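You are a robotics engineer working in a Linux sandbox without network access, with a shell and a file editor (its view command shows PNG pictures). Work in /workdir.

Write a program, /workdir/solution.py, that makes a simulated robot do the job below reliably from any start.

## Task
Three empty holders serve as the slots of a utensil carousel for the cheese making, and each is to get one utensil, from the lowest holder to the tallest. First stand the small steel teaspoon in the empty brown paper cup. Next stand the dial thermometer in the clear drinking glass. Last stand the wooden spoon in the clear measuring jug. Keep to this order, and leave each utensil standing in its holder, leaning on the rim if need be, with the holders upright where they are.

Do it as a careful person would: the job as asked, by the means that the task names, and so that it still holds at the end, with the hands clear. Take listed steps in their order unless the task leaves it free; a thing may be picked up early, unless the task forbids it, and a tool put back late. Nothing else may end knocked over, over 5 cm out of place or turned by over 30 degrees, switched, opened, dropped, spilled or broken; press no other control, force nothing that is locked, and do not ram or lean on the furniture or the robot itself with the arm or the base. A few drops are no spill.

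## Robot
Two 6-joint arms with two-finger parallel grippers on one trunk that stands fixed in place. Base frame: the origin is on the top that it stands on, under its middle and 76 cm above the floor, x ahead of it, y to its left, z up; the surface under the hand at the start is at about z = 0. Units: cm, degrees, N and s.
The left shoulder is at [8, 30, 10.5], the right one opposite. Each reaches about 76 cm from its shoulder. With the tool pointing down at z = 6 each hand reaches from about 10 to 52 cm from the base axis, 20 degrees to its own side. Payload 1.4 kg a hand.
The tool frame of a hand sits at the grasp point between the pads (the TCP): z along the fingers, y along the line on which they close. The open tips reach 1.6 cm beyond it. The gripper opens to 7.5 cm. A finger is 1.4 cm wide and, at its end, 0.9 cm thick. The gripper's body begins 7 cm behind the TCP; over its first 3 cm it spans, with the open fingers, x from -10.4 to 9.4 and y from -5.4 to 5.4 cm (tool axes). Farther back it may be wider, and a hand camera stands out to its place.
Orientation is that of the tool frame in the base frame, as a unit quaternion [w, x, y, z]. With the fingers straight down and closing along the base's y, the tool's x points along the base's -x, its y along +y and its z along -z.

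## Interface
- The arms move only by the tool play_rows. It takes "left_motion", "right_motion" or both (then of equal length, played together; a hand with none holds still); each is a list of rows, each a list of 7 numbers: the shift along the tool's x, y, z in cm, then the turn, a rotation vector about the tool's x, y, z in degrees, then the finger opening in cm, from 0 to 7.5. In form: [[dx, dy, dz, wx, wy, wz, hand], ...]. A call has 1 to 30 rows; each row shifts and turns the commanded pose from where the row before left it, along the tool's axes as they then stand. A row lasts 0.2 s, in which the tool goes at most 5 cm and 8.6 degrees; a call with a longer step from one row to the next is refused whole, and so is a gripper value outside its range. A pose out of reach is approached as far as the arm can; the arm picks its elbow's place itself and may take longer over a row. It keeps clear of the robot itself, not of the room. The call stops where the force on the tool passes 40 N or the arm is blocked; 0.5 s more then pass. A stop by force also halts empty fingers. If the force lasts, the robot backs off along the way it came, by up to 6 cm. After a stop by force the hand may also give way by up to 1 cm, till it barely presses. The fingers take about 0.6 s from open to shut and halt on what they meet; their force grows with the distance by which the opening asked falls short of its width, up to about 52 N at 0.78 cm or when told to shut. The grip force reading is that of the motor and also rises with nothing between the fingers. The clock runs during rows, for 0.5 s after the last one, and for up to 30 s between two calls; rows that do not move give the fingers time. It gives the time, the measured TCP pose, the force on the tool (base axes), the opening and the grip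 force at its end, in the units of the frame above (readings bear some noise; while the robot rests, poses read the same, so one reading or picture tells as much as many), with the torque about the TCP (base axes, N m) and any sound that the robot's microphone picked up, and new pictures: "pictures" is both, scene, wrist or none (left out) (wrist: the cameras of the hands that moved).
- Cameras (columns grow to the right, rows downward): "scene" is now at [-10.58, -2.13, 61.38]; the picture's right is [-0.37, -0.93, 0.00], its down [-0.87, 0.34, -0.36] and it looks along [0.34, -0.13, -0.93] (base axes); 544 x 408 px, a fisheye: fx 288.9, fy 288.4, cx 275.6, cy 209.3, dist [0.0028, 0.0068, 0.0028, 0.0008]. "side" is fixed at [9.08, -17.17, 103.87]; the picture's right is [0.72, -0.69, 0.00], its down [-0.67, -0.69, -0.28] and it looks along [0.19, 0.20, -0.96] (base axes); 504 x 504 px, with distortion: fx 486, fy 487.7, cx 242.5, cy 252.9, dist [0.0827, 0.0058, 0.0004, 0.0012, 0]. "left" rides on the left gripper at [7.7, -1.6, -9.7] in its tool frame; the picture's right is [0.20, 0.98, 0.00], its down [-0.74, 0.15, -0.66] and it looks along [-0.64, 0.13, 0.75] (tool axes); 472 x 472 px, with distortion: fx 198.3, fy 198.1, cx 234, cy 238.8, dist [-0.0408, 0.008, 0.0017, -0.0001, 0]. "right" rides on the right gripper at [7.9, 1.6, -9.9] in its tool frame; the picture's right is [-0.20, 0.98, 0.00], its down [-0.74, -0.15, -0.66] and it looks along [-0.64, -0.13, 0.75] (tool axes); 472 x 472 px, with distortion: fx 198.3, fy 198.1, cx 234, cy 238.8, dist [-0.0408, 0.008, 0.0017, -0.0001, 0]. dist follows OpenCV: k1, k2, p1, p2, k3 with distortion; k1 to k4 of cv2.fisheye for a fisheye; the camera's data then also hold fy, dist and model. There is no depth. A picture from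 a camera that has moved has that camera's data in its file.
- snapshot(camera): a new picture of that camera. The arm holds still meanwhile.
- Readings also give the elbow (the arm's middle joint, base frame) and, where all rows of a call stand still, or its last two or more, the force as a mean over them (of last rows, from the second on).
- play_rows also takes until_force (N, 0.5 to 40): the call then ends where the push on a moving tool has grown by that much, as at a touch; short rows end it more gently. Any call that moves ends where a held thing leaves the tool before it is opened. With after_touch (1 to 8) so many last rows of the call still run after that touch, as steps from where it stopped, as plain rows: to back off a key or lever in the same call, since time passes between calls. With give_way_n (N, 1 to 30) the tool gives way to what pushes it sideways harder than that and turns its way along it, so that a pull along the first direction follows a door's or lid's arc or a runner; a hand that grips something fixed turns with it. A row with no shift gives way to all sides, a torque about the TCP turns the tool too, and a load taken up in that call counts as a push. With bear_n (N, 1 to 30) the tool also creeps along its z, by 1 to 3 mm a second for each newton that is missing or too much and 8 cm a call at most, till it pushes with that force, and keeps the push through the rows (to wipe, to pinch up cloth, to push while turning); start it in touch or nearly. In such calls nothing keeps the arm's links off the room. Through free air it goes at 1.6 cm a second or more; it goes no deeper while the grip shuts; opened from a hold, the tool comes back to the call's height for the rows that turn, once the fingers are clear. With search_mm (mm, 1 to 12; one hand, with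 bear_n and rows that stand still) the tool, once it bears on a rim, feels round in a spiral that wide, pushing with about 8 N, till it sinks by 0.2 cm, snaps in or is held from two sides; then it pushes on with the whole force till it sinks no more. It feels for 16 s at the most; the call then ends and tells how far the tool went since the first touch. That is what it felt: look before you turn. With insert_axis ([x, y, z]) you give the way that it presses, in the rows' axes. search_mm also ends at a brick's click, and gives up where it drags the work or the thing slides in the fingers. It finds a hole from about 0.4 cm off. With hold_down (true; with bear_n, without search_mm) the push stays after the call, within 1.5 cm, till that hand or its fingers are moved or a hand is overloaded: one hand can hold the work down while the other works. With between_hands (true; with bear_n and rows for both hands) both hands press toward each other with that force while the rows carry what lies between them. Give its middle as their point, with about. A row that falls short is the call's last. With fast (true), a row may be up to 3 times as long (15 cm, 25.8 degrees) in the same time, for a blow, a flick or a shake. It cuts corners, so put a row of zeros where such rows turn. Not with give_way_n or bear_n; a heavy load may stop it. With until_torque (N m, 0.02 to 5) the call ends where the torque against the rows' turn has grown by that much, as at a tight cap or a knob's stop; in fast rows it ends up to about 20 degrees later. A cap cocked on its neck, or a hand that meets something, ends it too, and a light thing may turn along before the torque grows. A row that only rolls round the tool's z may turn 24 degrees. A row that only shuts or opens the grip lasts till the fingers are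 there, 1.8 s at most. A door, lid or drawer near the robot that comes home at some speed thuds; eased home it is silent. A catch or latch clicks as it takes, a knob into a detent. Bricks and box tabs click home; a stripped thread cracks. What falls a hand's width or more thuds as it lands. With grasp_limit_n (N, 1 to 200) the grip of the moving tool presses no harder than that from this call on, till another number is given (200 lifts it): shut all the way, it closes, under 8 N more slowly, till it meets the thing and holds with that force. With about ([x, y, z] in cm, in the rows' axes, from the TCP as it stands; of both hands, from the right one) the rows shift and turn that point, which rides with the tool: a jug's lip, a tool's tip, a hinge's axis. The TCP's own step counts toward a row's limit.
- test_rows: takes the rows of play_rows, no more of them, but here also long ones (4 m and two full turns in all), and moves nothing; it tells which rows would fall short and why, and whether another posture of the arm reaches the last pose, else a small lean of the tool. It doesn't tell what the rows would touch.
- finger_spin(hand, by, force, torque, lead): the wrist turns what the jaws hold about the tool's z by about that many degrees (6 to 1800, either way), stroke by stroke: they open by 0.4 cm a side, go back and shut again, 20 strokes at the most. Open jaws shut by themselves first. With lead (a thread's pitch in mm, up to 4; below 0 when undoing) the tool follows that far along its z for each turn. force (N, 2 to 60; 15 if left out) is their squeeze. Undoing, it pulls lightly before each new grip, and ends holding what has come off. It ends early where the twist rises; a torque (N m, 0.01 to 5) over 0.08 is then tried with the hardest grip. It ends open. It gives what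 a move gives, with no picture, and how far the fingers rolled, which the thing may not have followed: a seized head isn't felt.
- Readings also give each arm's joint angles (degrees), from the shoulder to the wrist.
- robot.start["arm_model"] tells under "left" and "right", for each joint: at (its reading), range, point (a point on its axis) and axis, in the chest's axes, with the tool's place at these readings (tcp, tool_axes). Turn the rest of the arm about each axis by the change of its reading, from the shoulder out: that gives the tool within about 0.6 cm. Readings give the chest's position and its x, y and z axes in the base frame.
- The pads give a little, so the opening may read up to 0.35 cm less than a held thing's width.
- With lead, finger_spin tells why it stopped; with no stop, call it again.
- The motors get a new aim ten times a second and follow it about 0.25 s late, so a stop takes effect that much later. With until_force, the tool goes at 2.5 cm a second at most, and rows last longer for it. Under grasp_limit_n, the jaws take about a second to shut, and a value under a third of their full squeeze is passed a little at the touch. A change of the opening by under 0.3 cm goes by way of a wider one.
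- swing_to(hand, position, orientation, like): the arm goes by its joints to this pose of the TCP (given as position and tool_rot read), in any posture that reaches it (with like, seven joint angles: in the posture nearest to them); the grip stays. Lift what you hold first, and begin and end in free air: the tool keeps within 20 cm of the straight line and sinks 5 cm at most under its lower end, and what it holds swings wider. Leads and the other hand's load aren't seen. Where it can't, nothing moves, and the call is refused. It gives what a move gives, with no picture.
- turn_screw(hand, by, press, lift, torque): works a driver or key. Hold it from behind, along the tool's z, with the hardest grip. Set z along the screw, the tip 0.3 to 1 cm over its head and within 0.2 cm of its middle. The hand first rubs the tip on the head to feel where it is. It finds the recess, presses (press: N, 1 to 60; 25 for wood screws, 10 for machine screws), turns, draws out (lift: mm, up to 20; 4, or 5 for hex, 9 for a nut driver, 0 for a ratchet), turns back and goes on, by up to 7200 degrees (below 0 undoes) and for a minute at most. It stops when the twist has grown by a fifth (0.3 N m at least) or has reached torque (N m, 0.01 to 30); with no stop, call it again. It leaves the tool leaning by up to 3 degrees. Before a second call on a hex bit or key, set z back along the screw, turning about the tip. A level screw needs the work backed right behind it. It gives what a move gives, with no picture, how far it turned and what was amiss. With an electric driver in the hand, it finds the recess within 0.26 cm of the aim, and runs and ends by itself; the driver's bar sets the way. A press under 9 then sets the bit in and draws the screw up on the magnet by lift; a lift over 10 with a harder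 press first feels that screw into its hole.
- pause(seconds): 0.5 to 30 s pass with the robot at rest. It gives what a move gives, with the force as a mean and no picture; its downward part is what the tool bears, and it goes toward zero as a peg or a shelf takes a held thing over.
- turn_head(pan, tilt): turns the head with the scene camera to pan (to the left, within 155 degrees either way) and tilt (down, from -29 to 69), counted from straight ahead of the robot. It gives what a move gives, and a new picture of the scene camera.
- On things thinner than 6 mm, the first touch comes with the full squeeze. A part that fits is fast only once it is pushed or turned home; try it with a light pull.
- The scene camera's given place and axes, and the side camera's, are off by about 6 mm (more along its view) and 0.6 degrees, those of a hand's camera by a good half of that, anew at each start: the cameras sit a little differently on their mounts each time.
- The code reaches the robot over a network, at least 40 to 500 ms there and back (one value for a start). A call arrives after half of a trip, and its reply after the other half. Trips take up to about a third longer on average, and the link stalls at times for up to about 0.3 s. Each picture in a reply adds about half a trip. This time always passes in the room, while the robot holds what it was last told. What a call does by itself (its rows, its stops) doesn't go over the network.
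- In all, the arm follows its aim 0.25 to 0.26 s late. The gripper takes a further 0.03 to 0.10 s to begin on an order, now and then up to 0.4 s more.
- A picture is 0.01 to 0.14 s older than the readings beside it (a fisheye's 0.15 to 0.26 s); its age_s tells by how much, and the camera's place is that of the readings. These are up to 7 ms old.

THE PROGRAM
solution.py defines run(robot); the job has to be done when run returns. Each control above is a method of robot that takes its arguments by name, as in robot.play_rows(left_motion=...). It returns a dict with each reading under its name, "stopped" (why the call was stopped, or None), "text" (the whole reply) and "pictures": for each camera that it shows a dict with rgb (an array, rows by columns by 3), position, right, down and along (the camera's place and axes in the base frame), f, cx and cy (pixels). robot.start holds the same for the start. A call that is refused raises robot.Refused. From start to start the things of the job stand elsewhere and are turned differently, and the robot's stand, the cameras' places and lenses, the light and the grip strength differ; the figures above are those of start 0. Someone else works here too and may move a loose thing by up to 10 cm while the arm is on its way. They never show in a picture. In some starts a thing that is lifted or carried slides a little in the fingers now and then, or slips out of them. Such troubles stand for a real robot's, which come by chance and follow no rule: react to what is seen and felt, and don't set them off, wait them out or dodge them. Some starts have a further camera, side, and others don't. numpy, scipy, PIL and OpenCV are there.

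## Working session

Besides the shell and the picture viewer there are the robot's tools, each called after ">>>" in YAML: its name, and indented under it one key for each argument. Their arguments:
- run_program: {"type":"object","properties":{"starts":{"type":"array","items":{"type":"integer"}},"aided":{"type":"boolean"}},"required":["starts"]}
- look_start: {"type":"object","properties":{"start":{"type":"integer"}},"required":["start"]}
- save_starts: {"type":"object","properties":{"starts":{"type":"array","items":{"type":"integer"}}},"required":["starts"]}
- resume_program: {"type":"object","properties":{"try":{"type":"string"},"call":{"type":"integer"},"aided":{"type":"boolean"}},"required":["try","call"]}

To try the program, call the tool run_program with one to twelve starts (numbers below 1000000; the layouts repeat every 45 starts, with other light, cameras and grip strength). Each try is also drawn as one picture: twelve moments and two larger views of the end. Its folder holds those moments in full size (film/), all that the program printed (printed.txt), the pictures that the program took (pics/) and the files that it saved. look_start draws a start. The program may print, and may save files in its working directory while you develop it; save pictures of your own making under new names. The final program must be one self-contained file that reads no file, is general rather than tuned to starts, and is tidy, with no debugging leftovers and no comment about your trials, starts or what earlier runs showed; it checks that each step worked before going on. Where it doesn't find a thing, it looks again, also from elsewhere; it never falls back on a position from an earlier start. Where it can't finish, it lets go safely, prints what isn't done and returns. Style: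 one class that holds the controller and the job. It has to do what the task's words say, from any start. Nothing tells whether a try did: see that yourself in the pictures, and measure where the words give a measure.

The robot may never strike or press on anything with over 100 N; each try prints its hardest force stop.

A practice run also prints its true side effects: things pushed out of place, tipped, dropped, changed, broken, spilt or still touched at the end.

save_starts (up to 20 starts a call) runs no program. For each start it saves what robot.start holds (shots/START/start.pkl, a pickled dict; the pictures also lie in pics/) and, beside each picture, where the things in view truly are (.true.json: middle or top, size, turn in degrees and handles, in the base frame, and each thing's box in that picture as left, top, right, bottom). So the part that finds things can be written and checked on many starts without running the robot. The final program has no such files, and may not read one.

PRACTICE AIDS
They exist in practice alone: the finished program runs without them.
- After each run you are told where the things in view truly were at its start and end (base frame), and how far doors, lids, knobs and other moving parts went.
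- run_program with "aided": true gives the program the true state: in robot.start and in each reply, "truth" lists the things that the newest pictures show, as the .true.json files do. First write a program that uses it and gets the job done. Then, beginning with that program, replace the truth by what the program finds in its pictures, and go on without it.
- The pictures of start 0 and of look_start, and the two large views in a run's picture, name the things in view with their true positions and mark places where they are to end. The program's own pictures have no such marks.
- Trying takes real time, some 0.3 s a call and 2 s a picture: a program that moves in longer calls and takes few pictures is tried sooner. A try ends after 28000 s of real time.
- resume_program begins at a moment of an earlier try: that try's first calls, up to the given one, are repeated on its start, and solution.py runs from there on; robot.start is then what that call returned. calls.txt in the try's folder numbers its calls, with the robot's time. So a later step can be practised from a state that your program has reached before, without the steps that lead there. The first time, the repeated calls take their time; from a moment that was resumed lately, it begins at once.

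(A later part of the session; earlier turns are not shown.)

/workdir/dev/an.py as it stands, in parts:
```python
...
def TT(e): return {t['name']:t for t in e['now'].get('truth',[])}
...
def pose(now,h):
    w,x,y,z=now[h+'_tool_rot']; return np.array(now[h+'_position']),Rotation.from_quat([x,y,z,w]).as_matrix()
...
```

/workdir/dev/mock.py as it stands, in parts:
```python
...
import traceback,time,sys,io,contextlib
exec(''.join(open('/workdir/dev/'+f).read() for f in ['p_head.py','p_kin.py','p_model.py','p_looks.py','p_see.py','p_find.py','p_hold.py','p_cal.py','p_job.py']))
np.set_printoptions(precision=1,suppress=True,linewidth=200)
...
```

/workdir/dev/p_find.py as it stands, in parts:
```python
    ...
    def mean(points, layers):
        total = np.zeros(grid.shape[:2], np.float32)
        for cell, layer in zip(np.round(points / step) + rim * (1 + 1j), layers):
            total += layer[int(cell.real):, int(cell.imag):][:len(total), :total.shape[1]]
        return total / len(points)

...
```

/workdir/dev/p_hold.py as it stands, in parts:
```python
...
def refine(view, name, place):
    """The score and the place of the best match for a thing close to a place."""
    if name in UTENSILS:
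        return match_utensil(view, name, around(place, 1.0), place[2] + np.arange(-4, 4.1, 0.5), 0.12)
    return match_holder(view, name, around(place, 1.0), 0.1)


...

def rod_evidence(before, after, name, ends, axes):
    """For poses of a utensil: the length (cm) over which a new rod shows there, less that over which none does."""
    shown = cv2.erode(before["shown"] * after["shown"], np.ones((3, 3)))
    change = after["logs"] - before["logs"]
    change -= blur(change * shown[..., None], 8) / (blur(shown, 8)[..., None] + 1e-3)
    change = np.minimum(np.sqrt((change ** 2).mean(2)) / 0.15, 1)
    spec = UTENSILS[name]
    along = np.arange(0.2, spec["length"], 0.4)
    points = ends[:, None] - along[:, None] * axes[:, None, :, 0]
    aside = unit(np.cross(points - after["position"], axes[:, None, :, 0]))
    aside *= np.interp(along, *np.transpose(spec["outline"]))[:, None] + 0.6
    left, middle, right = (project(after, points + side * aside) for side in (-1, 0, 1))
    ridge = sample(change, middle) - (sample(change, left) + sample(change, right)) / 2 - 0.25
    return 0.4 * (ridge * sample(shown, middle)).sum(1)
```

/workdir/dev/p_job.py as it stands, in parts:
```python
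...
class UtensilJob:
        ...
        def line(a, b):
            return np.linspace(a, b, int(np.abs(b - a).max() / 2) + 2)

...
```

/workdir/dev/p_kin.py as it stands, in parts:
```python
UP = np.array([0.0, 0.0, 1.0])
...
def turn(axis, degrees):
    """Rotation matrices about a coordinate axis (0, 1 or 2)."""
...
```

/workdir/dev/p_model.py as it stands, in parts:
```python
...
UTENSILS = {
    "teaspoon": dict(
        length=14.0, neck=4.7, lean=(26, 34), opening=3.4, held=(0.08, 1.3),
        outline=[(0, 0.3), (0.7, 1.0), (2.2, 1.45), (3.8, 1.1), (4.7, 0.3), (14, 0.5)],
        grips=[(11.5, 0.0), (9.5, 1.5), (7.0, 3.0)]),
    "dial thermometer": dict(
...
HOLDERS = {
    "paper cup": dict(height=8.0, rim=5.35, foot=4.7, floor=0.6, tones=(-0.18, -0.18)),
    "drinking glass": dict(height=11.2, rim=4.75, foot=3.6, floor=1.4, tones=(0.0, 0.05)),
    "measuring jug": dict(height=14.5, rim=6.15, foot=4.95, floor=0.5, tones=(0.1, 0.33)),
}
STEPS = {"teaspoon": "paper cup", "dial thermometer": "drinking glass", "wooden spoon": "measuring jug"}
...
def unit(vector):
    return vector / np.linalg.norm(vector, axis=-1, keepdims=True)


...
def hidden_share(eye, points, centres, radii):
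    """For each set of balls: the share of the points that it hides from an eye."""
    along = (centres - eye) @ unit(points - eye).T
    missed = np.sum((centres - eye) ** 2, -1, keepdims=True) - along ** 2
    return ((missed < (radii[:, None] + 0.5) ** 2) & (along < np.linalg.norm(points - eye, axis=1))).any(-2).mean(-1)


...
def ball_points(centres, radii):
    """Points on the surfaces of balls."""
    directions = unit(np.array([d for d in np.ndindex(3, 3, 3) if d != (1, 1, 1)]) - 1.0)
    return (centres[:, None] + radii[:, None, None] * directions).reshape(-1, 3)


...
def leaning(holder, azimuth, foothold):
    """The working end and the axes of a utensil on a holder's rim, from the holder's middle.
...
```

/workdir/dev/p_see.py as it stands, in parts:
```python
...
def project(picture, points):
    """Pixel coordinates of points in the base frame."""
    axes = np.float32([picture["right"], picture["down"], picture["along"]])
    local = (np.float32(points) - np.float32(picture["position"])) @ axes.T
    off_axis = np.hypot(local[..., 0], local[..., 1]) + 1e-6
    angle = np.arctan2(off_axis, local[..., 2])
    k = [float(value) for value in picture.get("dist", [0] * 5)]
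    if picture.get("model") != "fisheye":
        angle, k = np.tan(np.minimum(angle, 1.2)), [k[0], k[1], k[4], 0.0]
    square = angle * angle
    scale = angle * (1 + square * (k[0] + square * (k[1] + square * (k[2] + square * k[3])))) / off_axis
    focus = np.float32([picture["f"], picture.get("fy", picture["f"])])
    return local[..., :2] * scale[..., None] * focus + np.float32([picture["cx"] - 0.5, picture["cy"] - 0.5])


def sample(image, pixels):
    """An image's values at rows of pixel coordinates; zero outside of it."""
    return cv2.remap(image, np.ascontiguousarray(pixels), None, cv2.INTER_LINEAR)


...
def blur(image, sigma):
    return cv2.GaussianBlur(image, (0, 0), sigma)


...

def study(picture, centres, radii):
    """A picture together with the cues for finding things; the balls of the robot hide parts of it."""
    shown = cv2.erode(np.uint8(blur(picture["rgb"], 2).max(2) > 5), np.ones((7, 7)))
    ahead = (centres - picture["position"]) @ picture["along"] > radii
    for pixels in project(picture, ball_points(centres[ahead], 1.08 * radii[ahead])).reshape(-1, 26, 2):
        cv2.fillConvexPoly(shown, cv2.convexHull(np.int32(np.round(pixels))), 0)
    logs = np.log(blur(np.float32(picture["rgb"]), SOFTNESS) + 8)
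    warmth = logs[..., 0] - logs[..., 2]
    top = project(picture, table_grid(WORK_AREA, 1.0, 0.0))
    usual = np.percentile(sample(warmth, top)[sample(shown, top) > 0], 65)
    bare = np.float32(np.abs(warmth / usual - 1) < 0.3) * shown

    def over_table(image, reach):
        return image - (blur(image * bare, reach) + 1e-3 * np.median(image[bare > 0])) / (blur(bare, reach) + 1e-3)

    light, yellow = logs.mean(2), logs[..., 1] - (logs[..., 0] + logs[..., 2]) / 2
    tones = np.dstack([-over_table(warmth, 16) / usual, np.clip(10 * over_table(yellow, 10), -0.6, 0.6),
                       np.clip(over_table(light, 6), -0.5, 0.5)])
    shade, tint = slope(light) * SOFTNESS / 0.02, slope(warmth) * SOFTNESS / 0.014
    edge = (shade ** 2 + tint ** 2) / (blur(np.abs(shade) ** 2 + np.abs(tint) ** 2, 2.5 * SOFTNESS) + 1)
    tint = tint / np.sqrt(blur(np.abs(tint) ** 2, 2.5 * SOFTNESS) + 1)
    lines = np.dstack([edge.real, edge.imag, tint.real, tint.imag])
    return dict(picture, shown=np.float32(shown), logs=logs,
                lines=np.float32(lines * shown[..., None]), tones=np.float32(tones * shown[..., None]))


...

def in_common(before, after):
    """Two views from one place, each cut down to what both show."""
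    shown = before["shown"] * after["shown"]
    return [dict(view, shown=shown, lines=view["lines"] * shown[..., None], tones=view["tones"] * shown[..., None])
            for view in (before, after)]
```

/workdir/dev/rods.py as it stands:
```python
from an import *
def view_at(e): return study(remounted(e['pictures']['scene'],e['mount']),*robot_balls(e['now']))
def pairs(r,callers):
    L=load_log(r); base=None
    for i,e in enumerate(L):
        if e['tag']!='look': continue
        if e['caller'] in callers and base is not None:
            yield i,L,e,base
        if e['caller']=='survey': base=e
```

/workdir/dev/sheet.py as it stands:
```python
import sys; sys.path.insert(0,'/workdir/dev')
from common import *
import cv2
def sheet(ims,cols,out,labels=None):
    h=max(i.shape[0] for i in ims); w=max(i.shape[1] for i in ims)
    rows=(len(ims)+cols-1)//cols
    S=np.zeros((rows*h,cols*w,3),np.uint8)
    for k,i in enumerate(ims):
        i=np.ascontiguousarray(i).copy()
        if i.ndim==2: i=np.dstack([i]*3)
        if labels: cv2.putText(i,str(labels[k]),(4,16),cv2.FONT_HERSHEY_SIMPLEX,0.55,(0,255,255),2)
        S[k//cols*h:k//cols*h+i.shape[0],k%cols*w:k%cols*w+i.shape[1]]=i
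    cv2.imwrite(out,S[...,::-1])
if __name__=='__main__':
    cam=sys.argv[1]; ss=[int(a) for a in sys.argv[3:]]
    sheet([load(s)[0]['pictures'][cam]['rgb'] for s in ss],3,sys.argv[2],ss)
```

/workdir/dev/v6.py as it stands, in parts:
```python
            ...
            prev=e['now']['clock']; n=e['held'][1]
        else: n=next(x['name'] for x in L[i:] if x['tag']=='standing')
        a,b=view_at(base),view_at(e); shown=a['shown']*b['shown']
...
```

View /tmp/a.png

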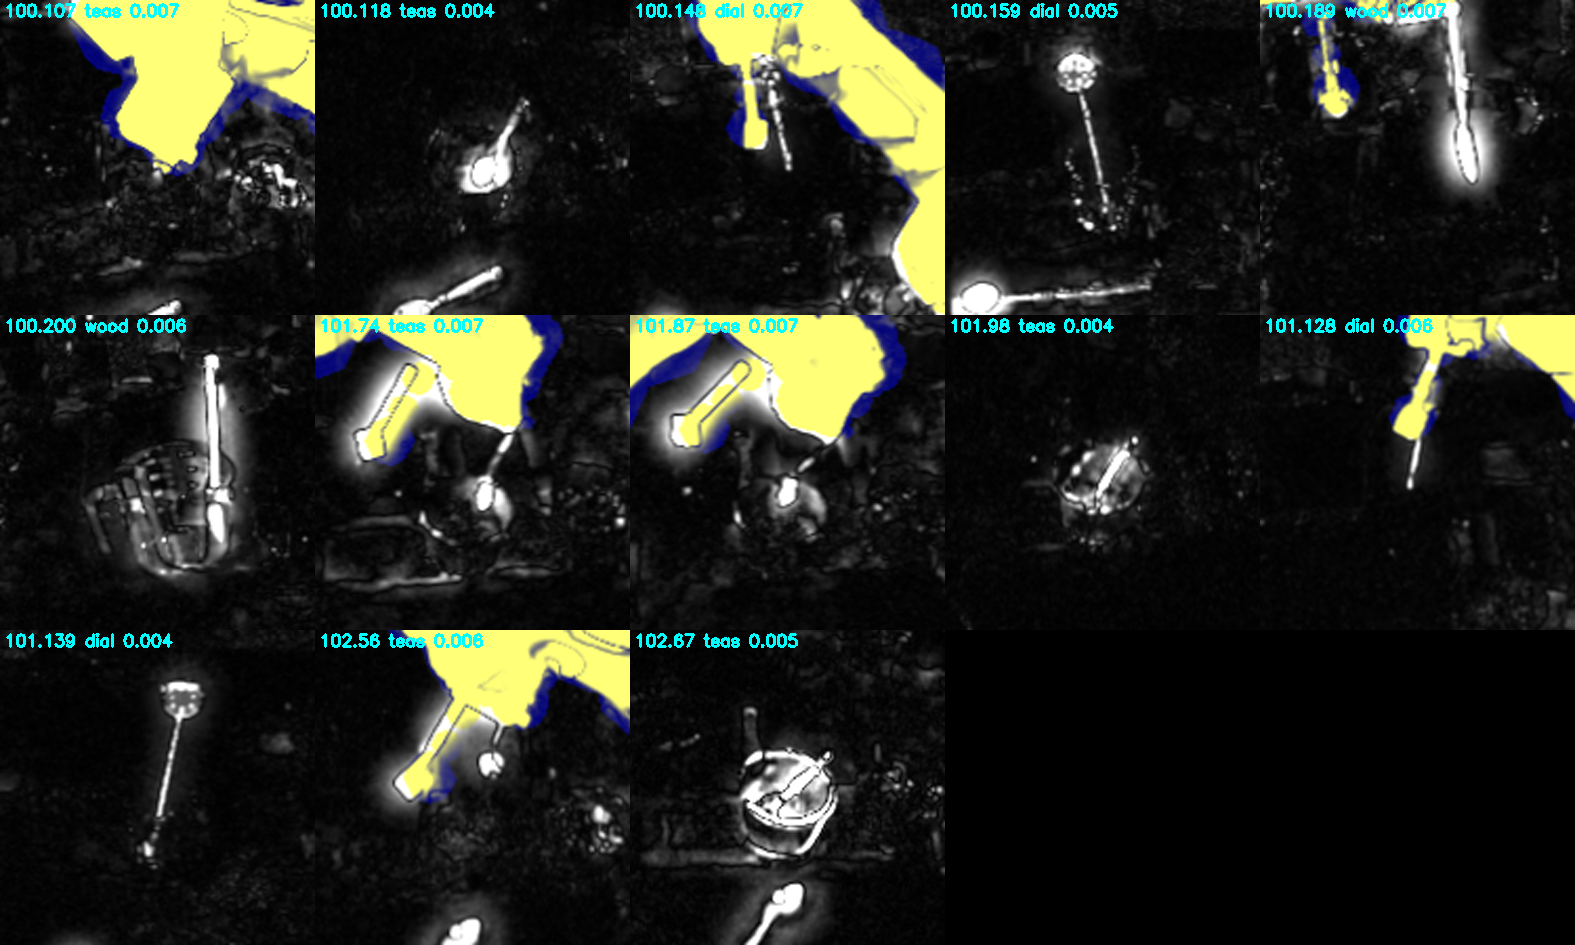

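```bash
cd /workdir/dev; mkdir -p old/v2; cp p_*.py old/v2/; python - <<'E'
import re
def sub(f,a,b,cnt=1):
    s=open(f).read(); assert s.count(a)>=1,(f,a); open(f,'w').write(s.replace(a,b) if cnt==0 else s.replace(a,b,cnt))
# seeing
sub('p_see.py','''def study(picture, centres, radii):
    """A picture together with the cues for finding things; the balls of the robot hide parts of it."""
    shown = cv2.erode(np.uint8(blur(picture["rgb"], 2).max(2) > 5), np.ones((7, 7)))
    ahead = (centres - picture["position"]) @ picture["along"] > radii
    for pixels in project(picture, ball_points(centres[ahead], 1.08 * radii[ahead])).reshape(-1, 26, 2):
        cv2.fillConvexPoly(shown, cv2.convexHull(np.int32(np.round(pixels))), 0)
''','''def clear_of(picture, centres, radii):
    """The pixels of a picture that these balls leave uncovered."""
    shown = np.ones(picture["rgb"].shape[:2], np.uint8)
    ahead = (centres - picture["position"]) @ picture["along"] > radii
    for pixels in project(picture, ball_points(centres[ahead], 1.08 * radii[ahead])).reshape(-1, 26, 2):
        cv2.fillConvexPoly(shown, cv2.convexHull(np.int32(np.round(pixels))), 0)
    return shown


def study(picture, centres, radii):
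    """A picture together with the cues for finding things; the balls of the robot hide parts of it."""
    shown = cv2.erode(np.uint8(blur(picture["rgb"], 2).max(2) > 5), np.ones((7, 7))) * clear_of(picture, centres, radii)
''')
s=open('p_see.py').read(); i=s.index('def in_common'); open('p_see.py','w').write(s[:i]+'''def cut_down(view, shown):
    """A view with only these pixels left in it."""
    return dict(view, shown=view["shown"] * shown, lines=view["lines"] * shown[..., None], tones=view["tones"] * shown[..., None])


def changes(before, after, shift=(0.0, 0.0)):
    """A view of what is new, from 0 to 1, apart from soft shadows and from things that moved by a shift in pixels."""
    shown = before["shown"] * after["shown"]
    moved = cv2.warpAffine(before["logs"], np.c_[np.eye(2), shift], shown.shape[::-1])
    amounts = []
    for change in (after["logs"] - before["logs"], after["logs"] - moved):
        shadows = cv2.medianBlur(np.uint8(np.clip(128.5 + 100 * change * shown[..., None], 0, 255)), 35) / np.float32(100) - 1.28
        amounts.append(np.sqrt(((change - shadows) ** 2).mean(2)))
    return dict(after, shown=cv2.erode(shown, np.ones((3, 3))), new=np.minimum(np.min(amounts, 0) / 0.12, 1))
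''')
s=open('p_hold.py').read(); i=s.index('def rod_evidence'); open('p_hold.py','w').write(s[:i]+'''def rod_evidence(view, name, ends, axes):
    """For poses of a utensil: the apparent length (cm) over which a new rod shows there, less that over which none does."""
    spec = UTENSILS[name]
    along = np.arange(0.2, spec["length"], 0.4)
    points = ends[:, None] - along[:, None] * axes[:, None, :, 0]
    aside = np.cross(unit(points - view["position"]), axes[:, None, :, 0])
    apparent = 0.4 * np.linalg.norm(aside, axis=-1)
    aside = unit(aside) * (np.interp(along, *np.transpose(spec["outline"]))[:, None] + 0.6)
    left, middle, right = (project(view, points + side * aside) for side in (-1, 0, 1))
    ridge = sample(view["new"], middle) - (sample(view["new"], left) + sample(view["new"], right)) / 2 - 0.25
    return (apparent * ridge * sample(view["shown"], middle)).sum(1)


def best_fit(score, spread, random):
    """The numbers with the highest score, sought in ever narrower clouds that start round zero."""
    cloud = random.normal(0, spread, (4000, len(spread))) * random.choice([0.3, 1.0], (4000, len(spread)))
    for scale in (0.15, 0.1, 0.05, 0.02):
        best = cloud[np.argsort(score(cloud))[-int(300 * scale):]]
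        cloud = np.vstack([best, random.choice(best, 800) + random.normal(0, np.multiply(scale, spread), (800, len(spread)))])
    return cloud[np.argmax(score(cloud))]


def slipped(grip, slips):
    """Grips after slips: shifts along the utensil's axes (cm), then turns about its y and z (degrees)."""
    return grip[0] + slips[..., :3], turn(2, -slips[..., 4]) @ turn(1, -slips[..., 3]) @ grip[1]


def seen_slip(view, name, position, tool, grip, random):
    """How a held utensil has slipped in the fingers, and the evidence for it. It slides and pivots most easily."""
    def evidence(slips):
        offsets, grip_axes = slipped(grip, slips)
        axes = tool @ np.swapaxes(grip_axes, 1, 2)
        return rod_evidence(view, name, position - (axes @ offsets[..., None])[..., 0], axes)

    def score(slips):
        rarity = ((slips / [3.5, 0.7, 0.7, 35, 3.5]) ** 2).sum(1) / 2 + np.log1p((slips[:, [0, 3]] / [1.0, 4.0]) ** 2).sum(1)
        return evidence(slips) - 0.25 * rarity

    slip = best_fit(score, [2.0, 0.8, 0.8, 25, 4], random)
    return slip, evidence(slip[None])[0]


def seen_leaning(view, name, centre, random):
    """The pose, from the holder's middle, in which a utensil shows best in its holder, and the evidence for it."""
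    holder = STEPS[name]

    def poses(numbers):
        foothold = numbers[:, 0] + 1j * numbers[:, 1]
        return leaning(holder, numbers[:, 2], foothold / np.maximum(np.abs(foothold) / (HOLDERS[holder]["foot"] - 0.5), 1))

    def evidence(numbers):
        ends, axes = poses(numbers)
        return rod_evidence(view, name, centre + ends, axes)

    numbers = best_fit(evidence, [4, 4, 180], random)[None]
    return [part[0] for part in poses(numbers)], evidence(numbers)[0]
''')
sub('p_model.py','''    along = (centres - eye) @ unit(points - eye).T
    missed = np.sum((centres - eye) ** 2, -1, keepdims=True) - along ** 2
    return ((missed < (radii[:, None] + 0.5) ** 2) & (along < np.linalg.norm(points - eye, axis=1))).any(-2).mean(-1)''',
'''    along = (centres - eye) @ np.swapaxes(unit(points - eye), -1, -2)
    missed = np.sum((centres - eye) ** 2, -1, keepdims=True) - along ** 2
    return (missed < (radii[:, None] + 0.8) ** 2).any(-2).mean(-1)''')
sub('p_model.py','For each set of balls: the share of the points that it hides from an eye.','For each set of balls: the share of the points that an eye sees in line with it.')
E
cat > r1.py <<'E'
from rods import *
from sheet import sheet
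ims=[];lab=[]; rng=np.random.default_rng(0)
def draw(v,n,c,poses):
    im=np.uint8(v['new']*255); im=np.dstack([im,im,np.where(v['shown']>0,im,120)]).astype(np.uint8)
    im=cv2.resize(cv2.getRectSubPix(im,(150,150),tuple(map(float,c))),None,fx=2.1,fy=2.1,interpolation=cv2.INTER_CUBIC)
    for (end,A),col in zip(poses,((255,0,0),(0,255,0))):
        px=(project(v,np.array([end,end-A[:,0]*UTENSILS[n]['length']]))-c+75)*2.1
        cv2.line(im,tuple(map(int,px[0])),tuple(map(int,px[1])),col,1); cv2.circle(im,tuple(map(int,px[0])),3,col,1)
    return im
for r in sys.argv[1:]:
    prev=-99
    for i,L,e,base in pairs(r,('set_in','confirm')):
        if e['caller']=='set_in':
            if not e['held'] or e['now']['clock']-prev<8: continue
            prev=e['now']['clock']; n=e['held'][1]
        else: n=next(x['name'] for x in L[i:] if x['tag']=='standing')
        a,b=view_at(base),view_at(e); H=STEPS[n]; c0=e['where'][H]; top=UP*HOLDERS[H]['height']; T=TT(e); t0=time.time()
        if e['caller']=='set_in':
            v=changes(a,b); h,_,g=e['held']; p,R=pose(e['now'],h)
            slip,ev=seen_slip(v,n,p,R,g,rng); g2=slipped(g,slip)
            P=[(p-R@x[1].T@x[0],R@x[1].T) for x in (g,g2)]; c=project(b,c0+top+6*UP)
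            tip=ends(T[n])[0] if n in T else np.nan
            print(r,i,n[:4],'ev %.1f'%ev,slip,'err before',P[0][0]-tip,'after',P[1][0]-tip,'obs %.2f'%abs(R[:,1]@unit(p-b['position'])),'%.1fs'%(time.time()-t0))
        else:
            c1=refine(b,H,c0)[1]; v=changes(a,b,project(b,c1+top)-project(b,c0+top)); (end,A),ev=seen_leaning(v,n,c1,rng); P=[(c1+end,A)]; c=project(b,c0+top)
            print(r,i,n[:4],'STAND %.1f'%ev,'az %.0f'%np.degrees(np.arctan2(A[1,0],A[0,0])),T[n]['yaw'] if n in T else '',c1-c0)
        ims.append(draw(v,n,c,P)); lab.append(f'{r}.{i} {n[:4]} {ev:.1f}')
sheet(ims,5,'/tmp/a.png',lab)
E
python r1.py 100 101 102
```

```text
100 107 teas ev 0.3 [-0.5  0.3  0.1  0.9 -1.9] err before [-0.2  0.6  0.7] after [-0.9  0.5  0.3] obs 0.13 0.1s
100 118 teas STAND 2.8 az 116 117.0 [0. 0. 0.]
100 148 dial ev 5.3 [-0.1 -0.4  0.2 -0.8 -1.6] err before [-0.4 -0.2  0.1] after [-0.4 -0.3 -0. ] obs 0.10 0.2s
100 159 dial STAND 9.7 az -167 -167.0 [ 0. -0.  0.]
100 189 wood ev 11.7 [ -1.7   0.9  -0.6 -11.   -5.4] err before [-2.9  6.2  1.8] after [-3.6  0.2 -0.3] obs 0.85 0.2s
100 200 wood STAND 0.5 az -1 43.0 [ 0.9 -0.8  0. ]
101 74 teas ev 2.9 [-0.  -0.2 -0.  -8.1 -1.7] err before [1.5 0.5 2.7] after [ 1.5 -1.2  2.2] obs 0.69 0.1s
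101 87 teas ev 2.8 [-2.6  0.2 -0.1 -0.8 -3.7] err before [ 1.3 -1.   2.5] after [ 0.5 -0.3 -0.2] obs 0.60 0.2s
101 98 teas STAND 2.3 az 116 141.0 [-0.1  0.1  0. ]
101 128 dial ev 3.9 [-0.7 -0.1  0.1  0.7  2.2] err before [-0.2 -0.4  0.5] after [-0.7  0.4  0.2] obs 0.07 0.2s
101 139 dial STAND 10.7 az 156 157.0 [ 0.1 -0.   0. ]
102 56 teas ev 3.3 [ 1.6 -0.1 -0.2 -1.9 -1.7] err before [-6.3  3.3  1.6] after [-5.4  2.4  2.9] obs 0.24 0.1s
102 67 teas STAND 1.7 az 25 120.0 [ 0.5 -0.   0. ]
```

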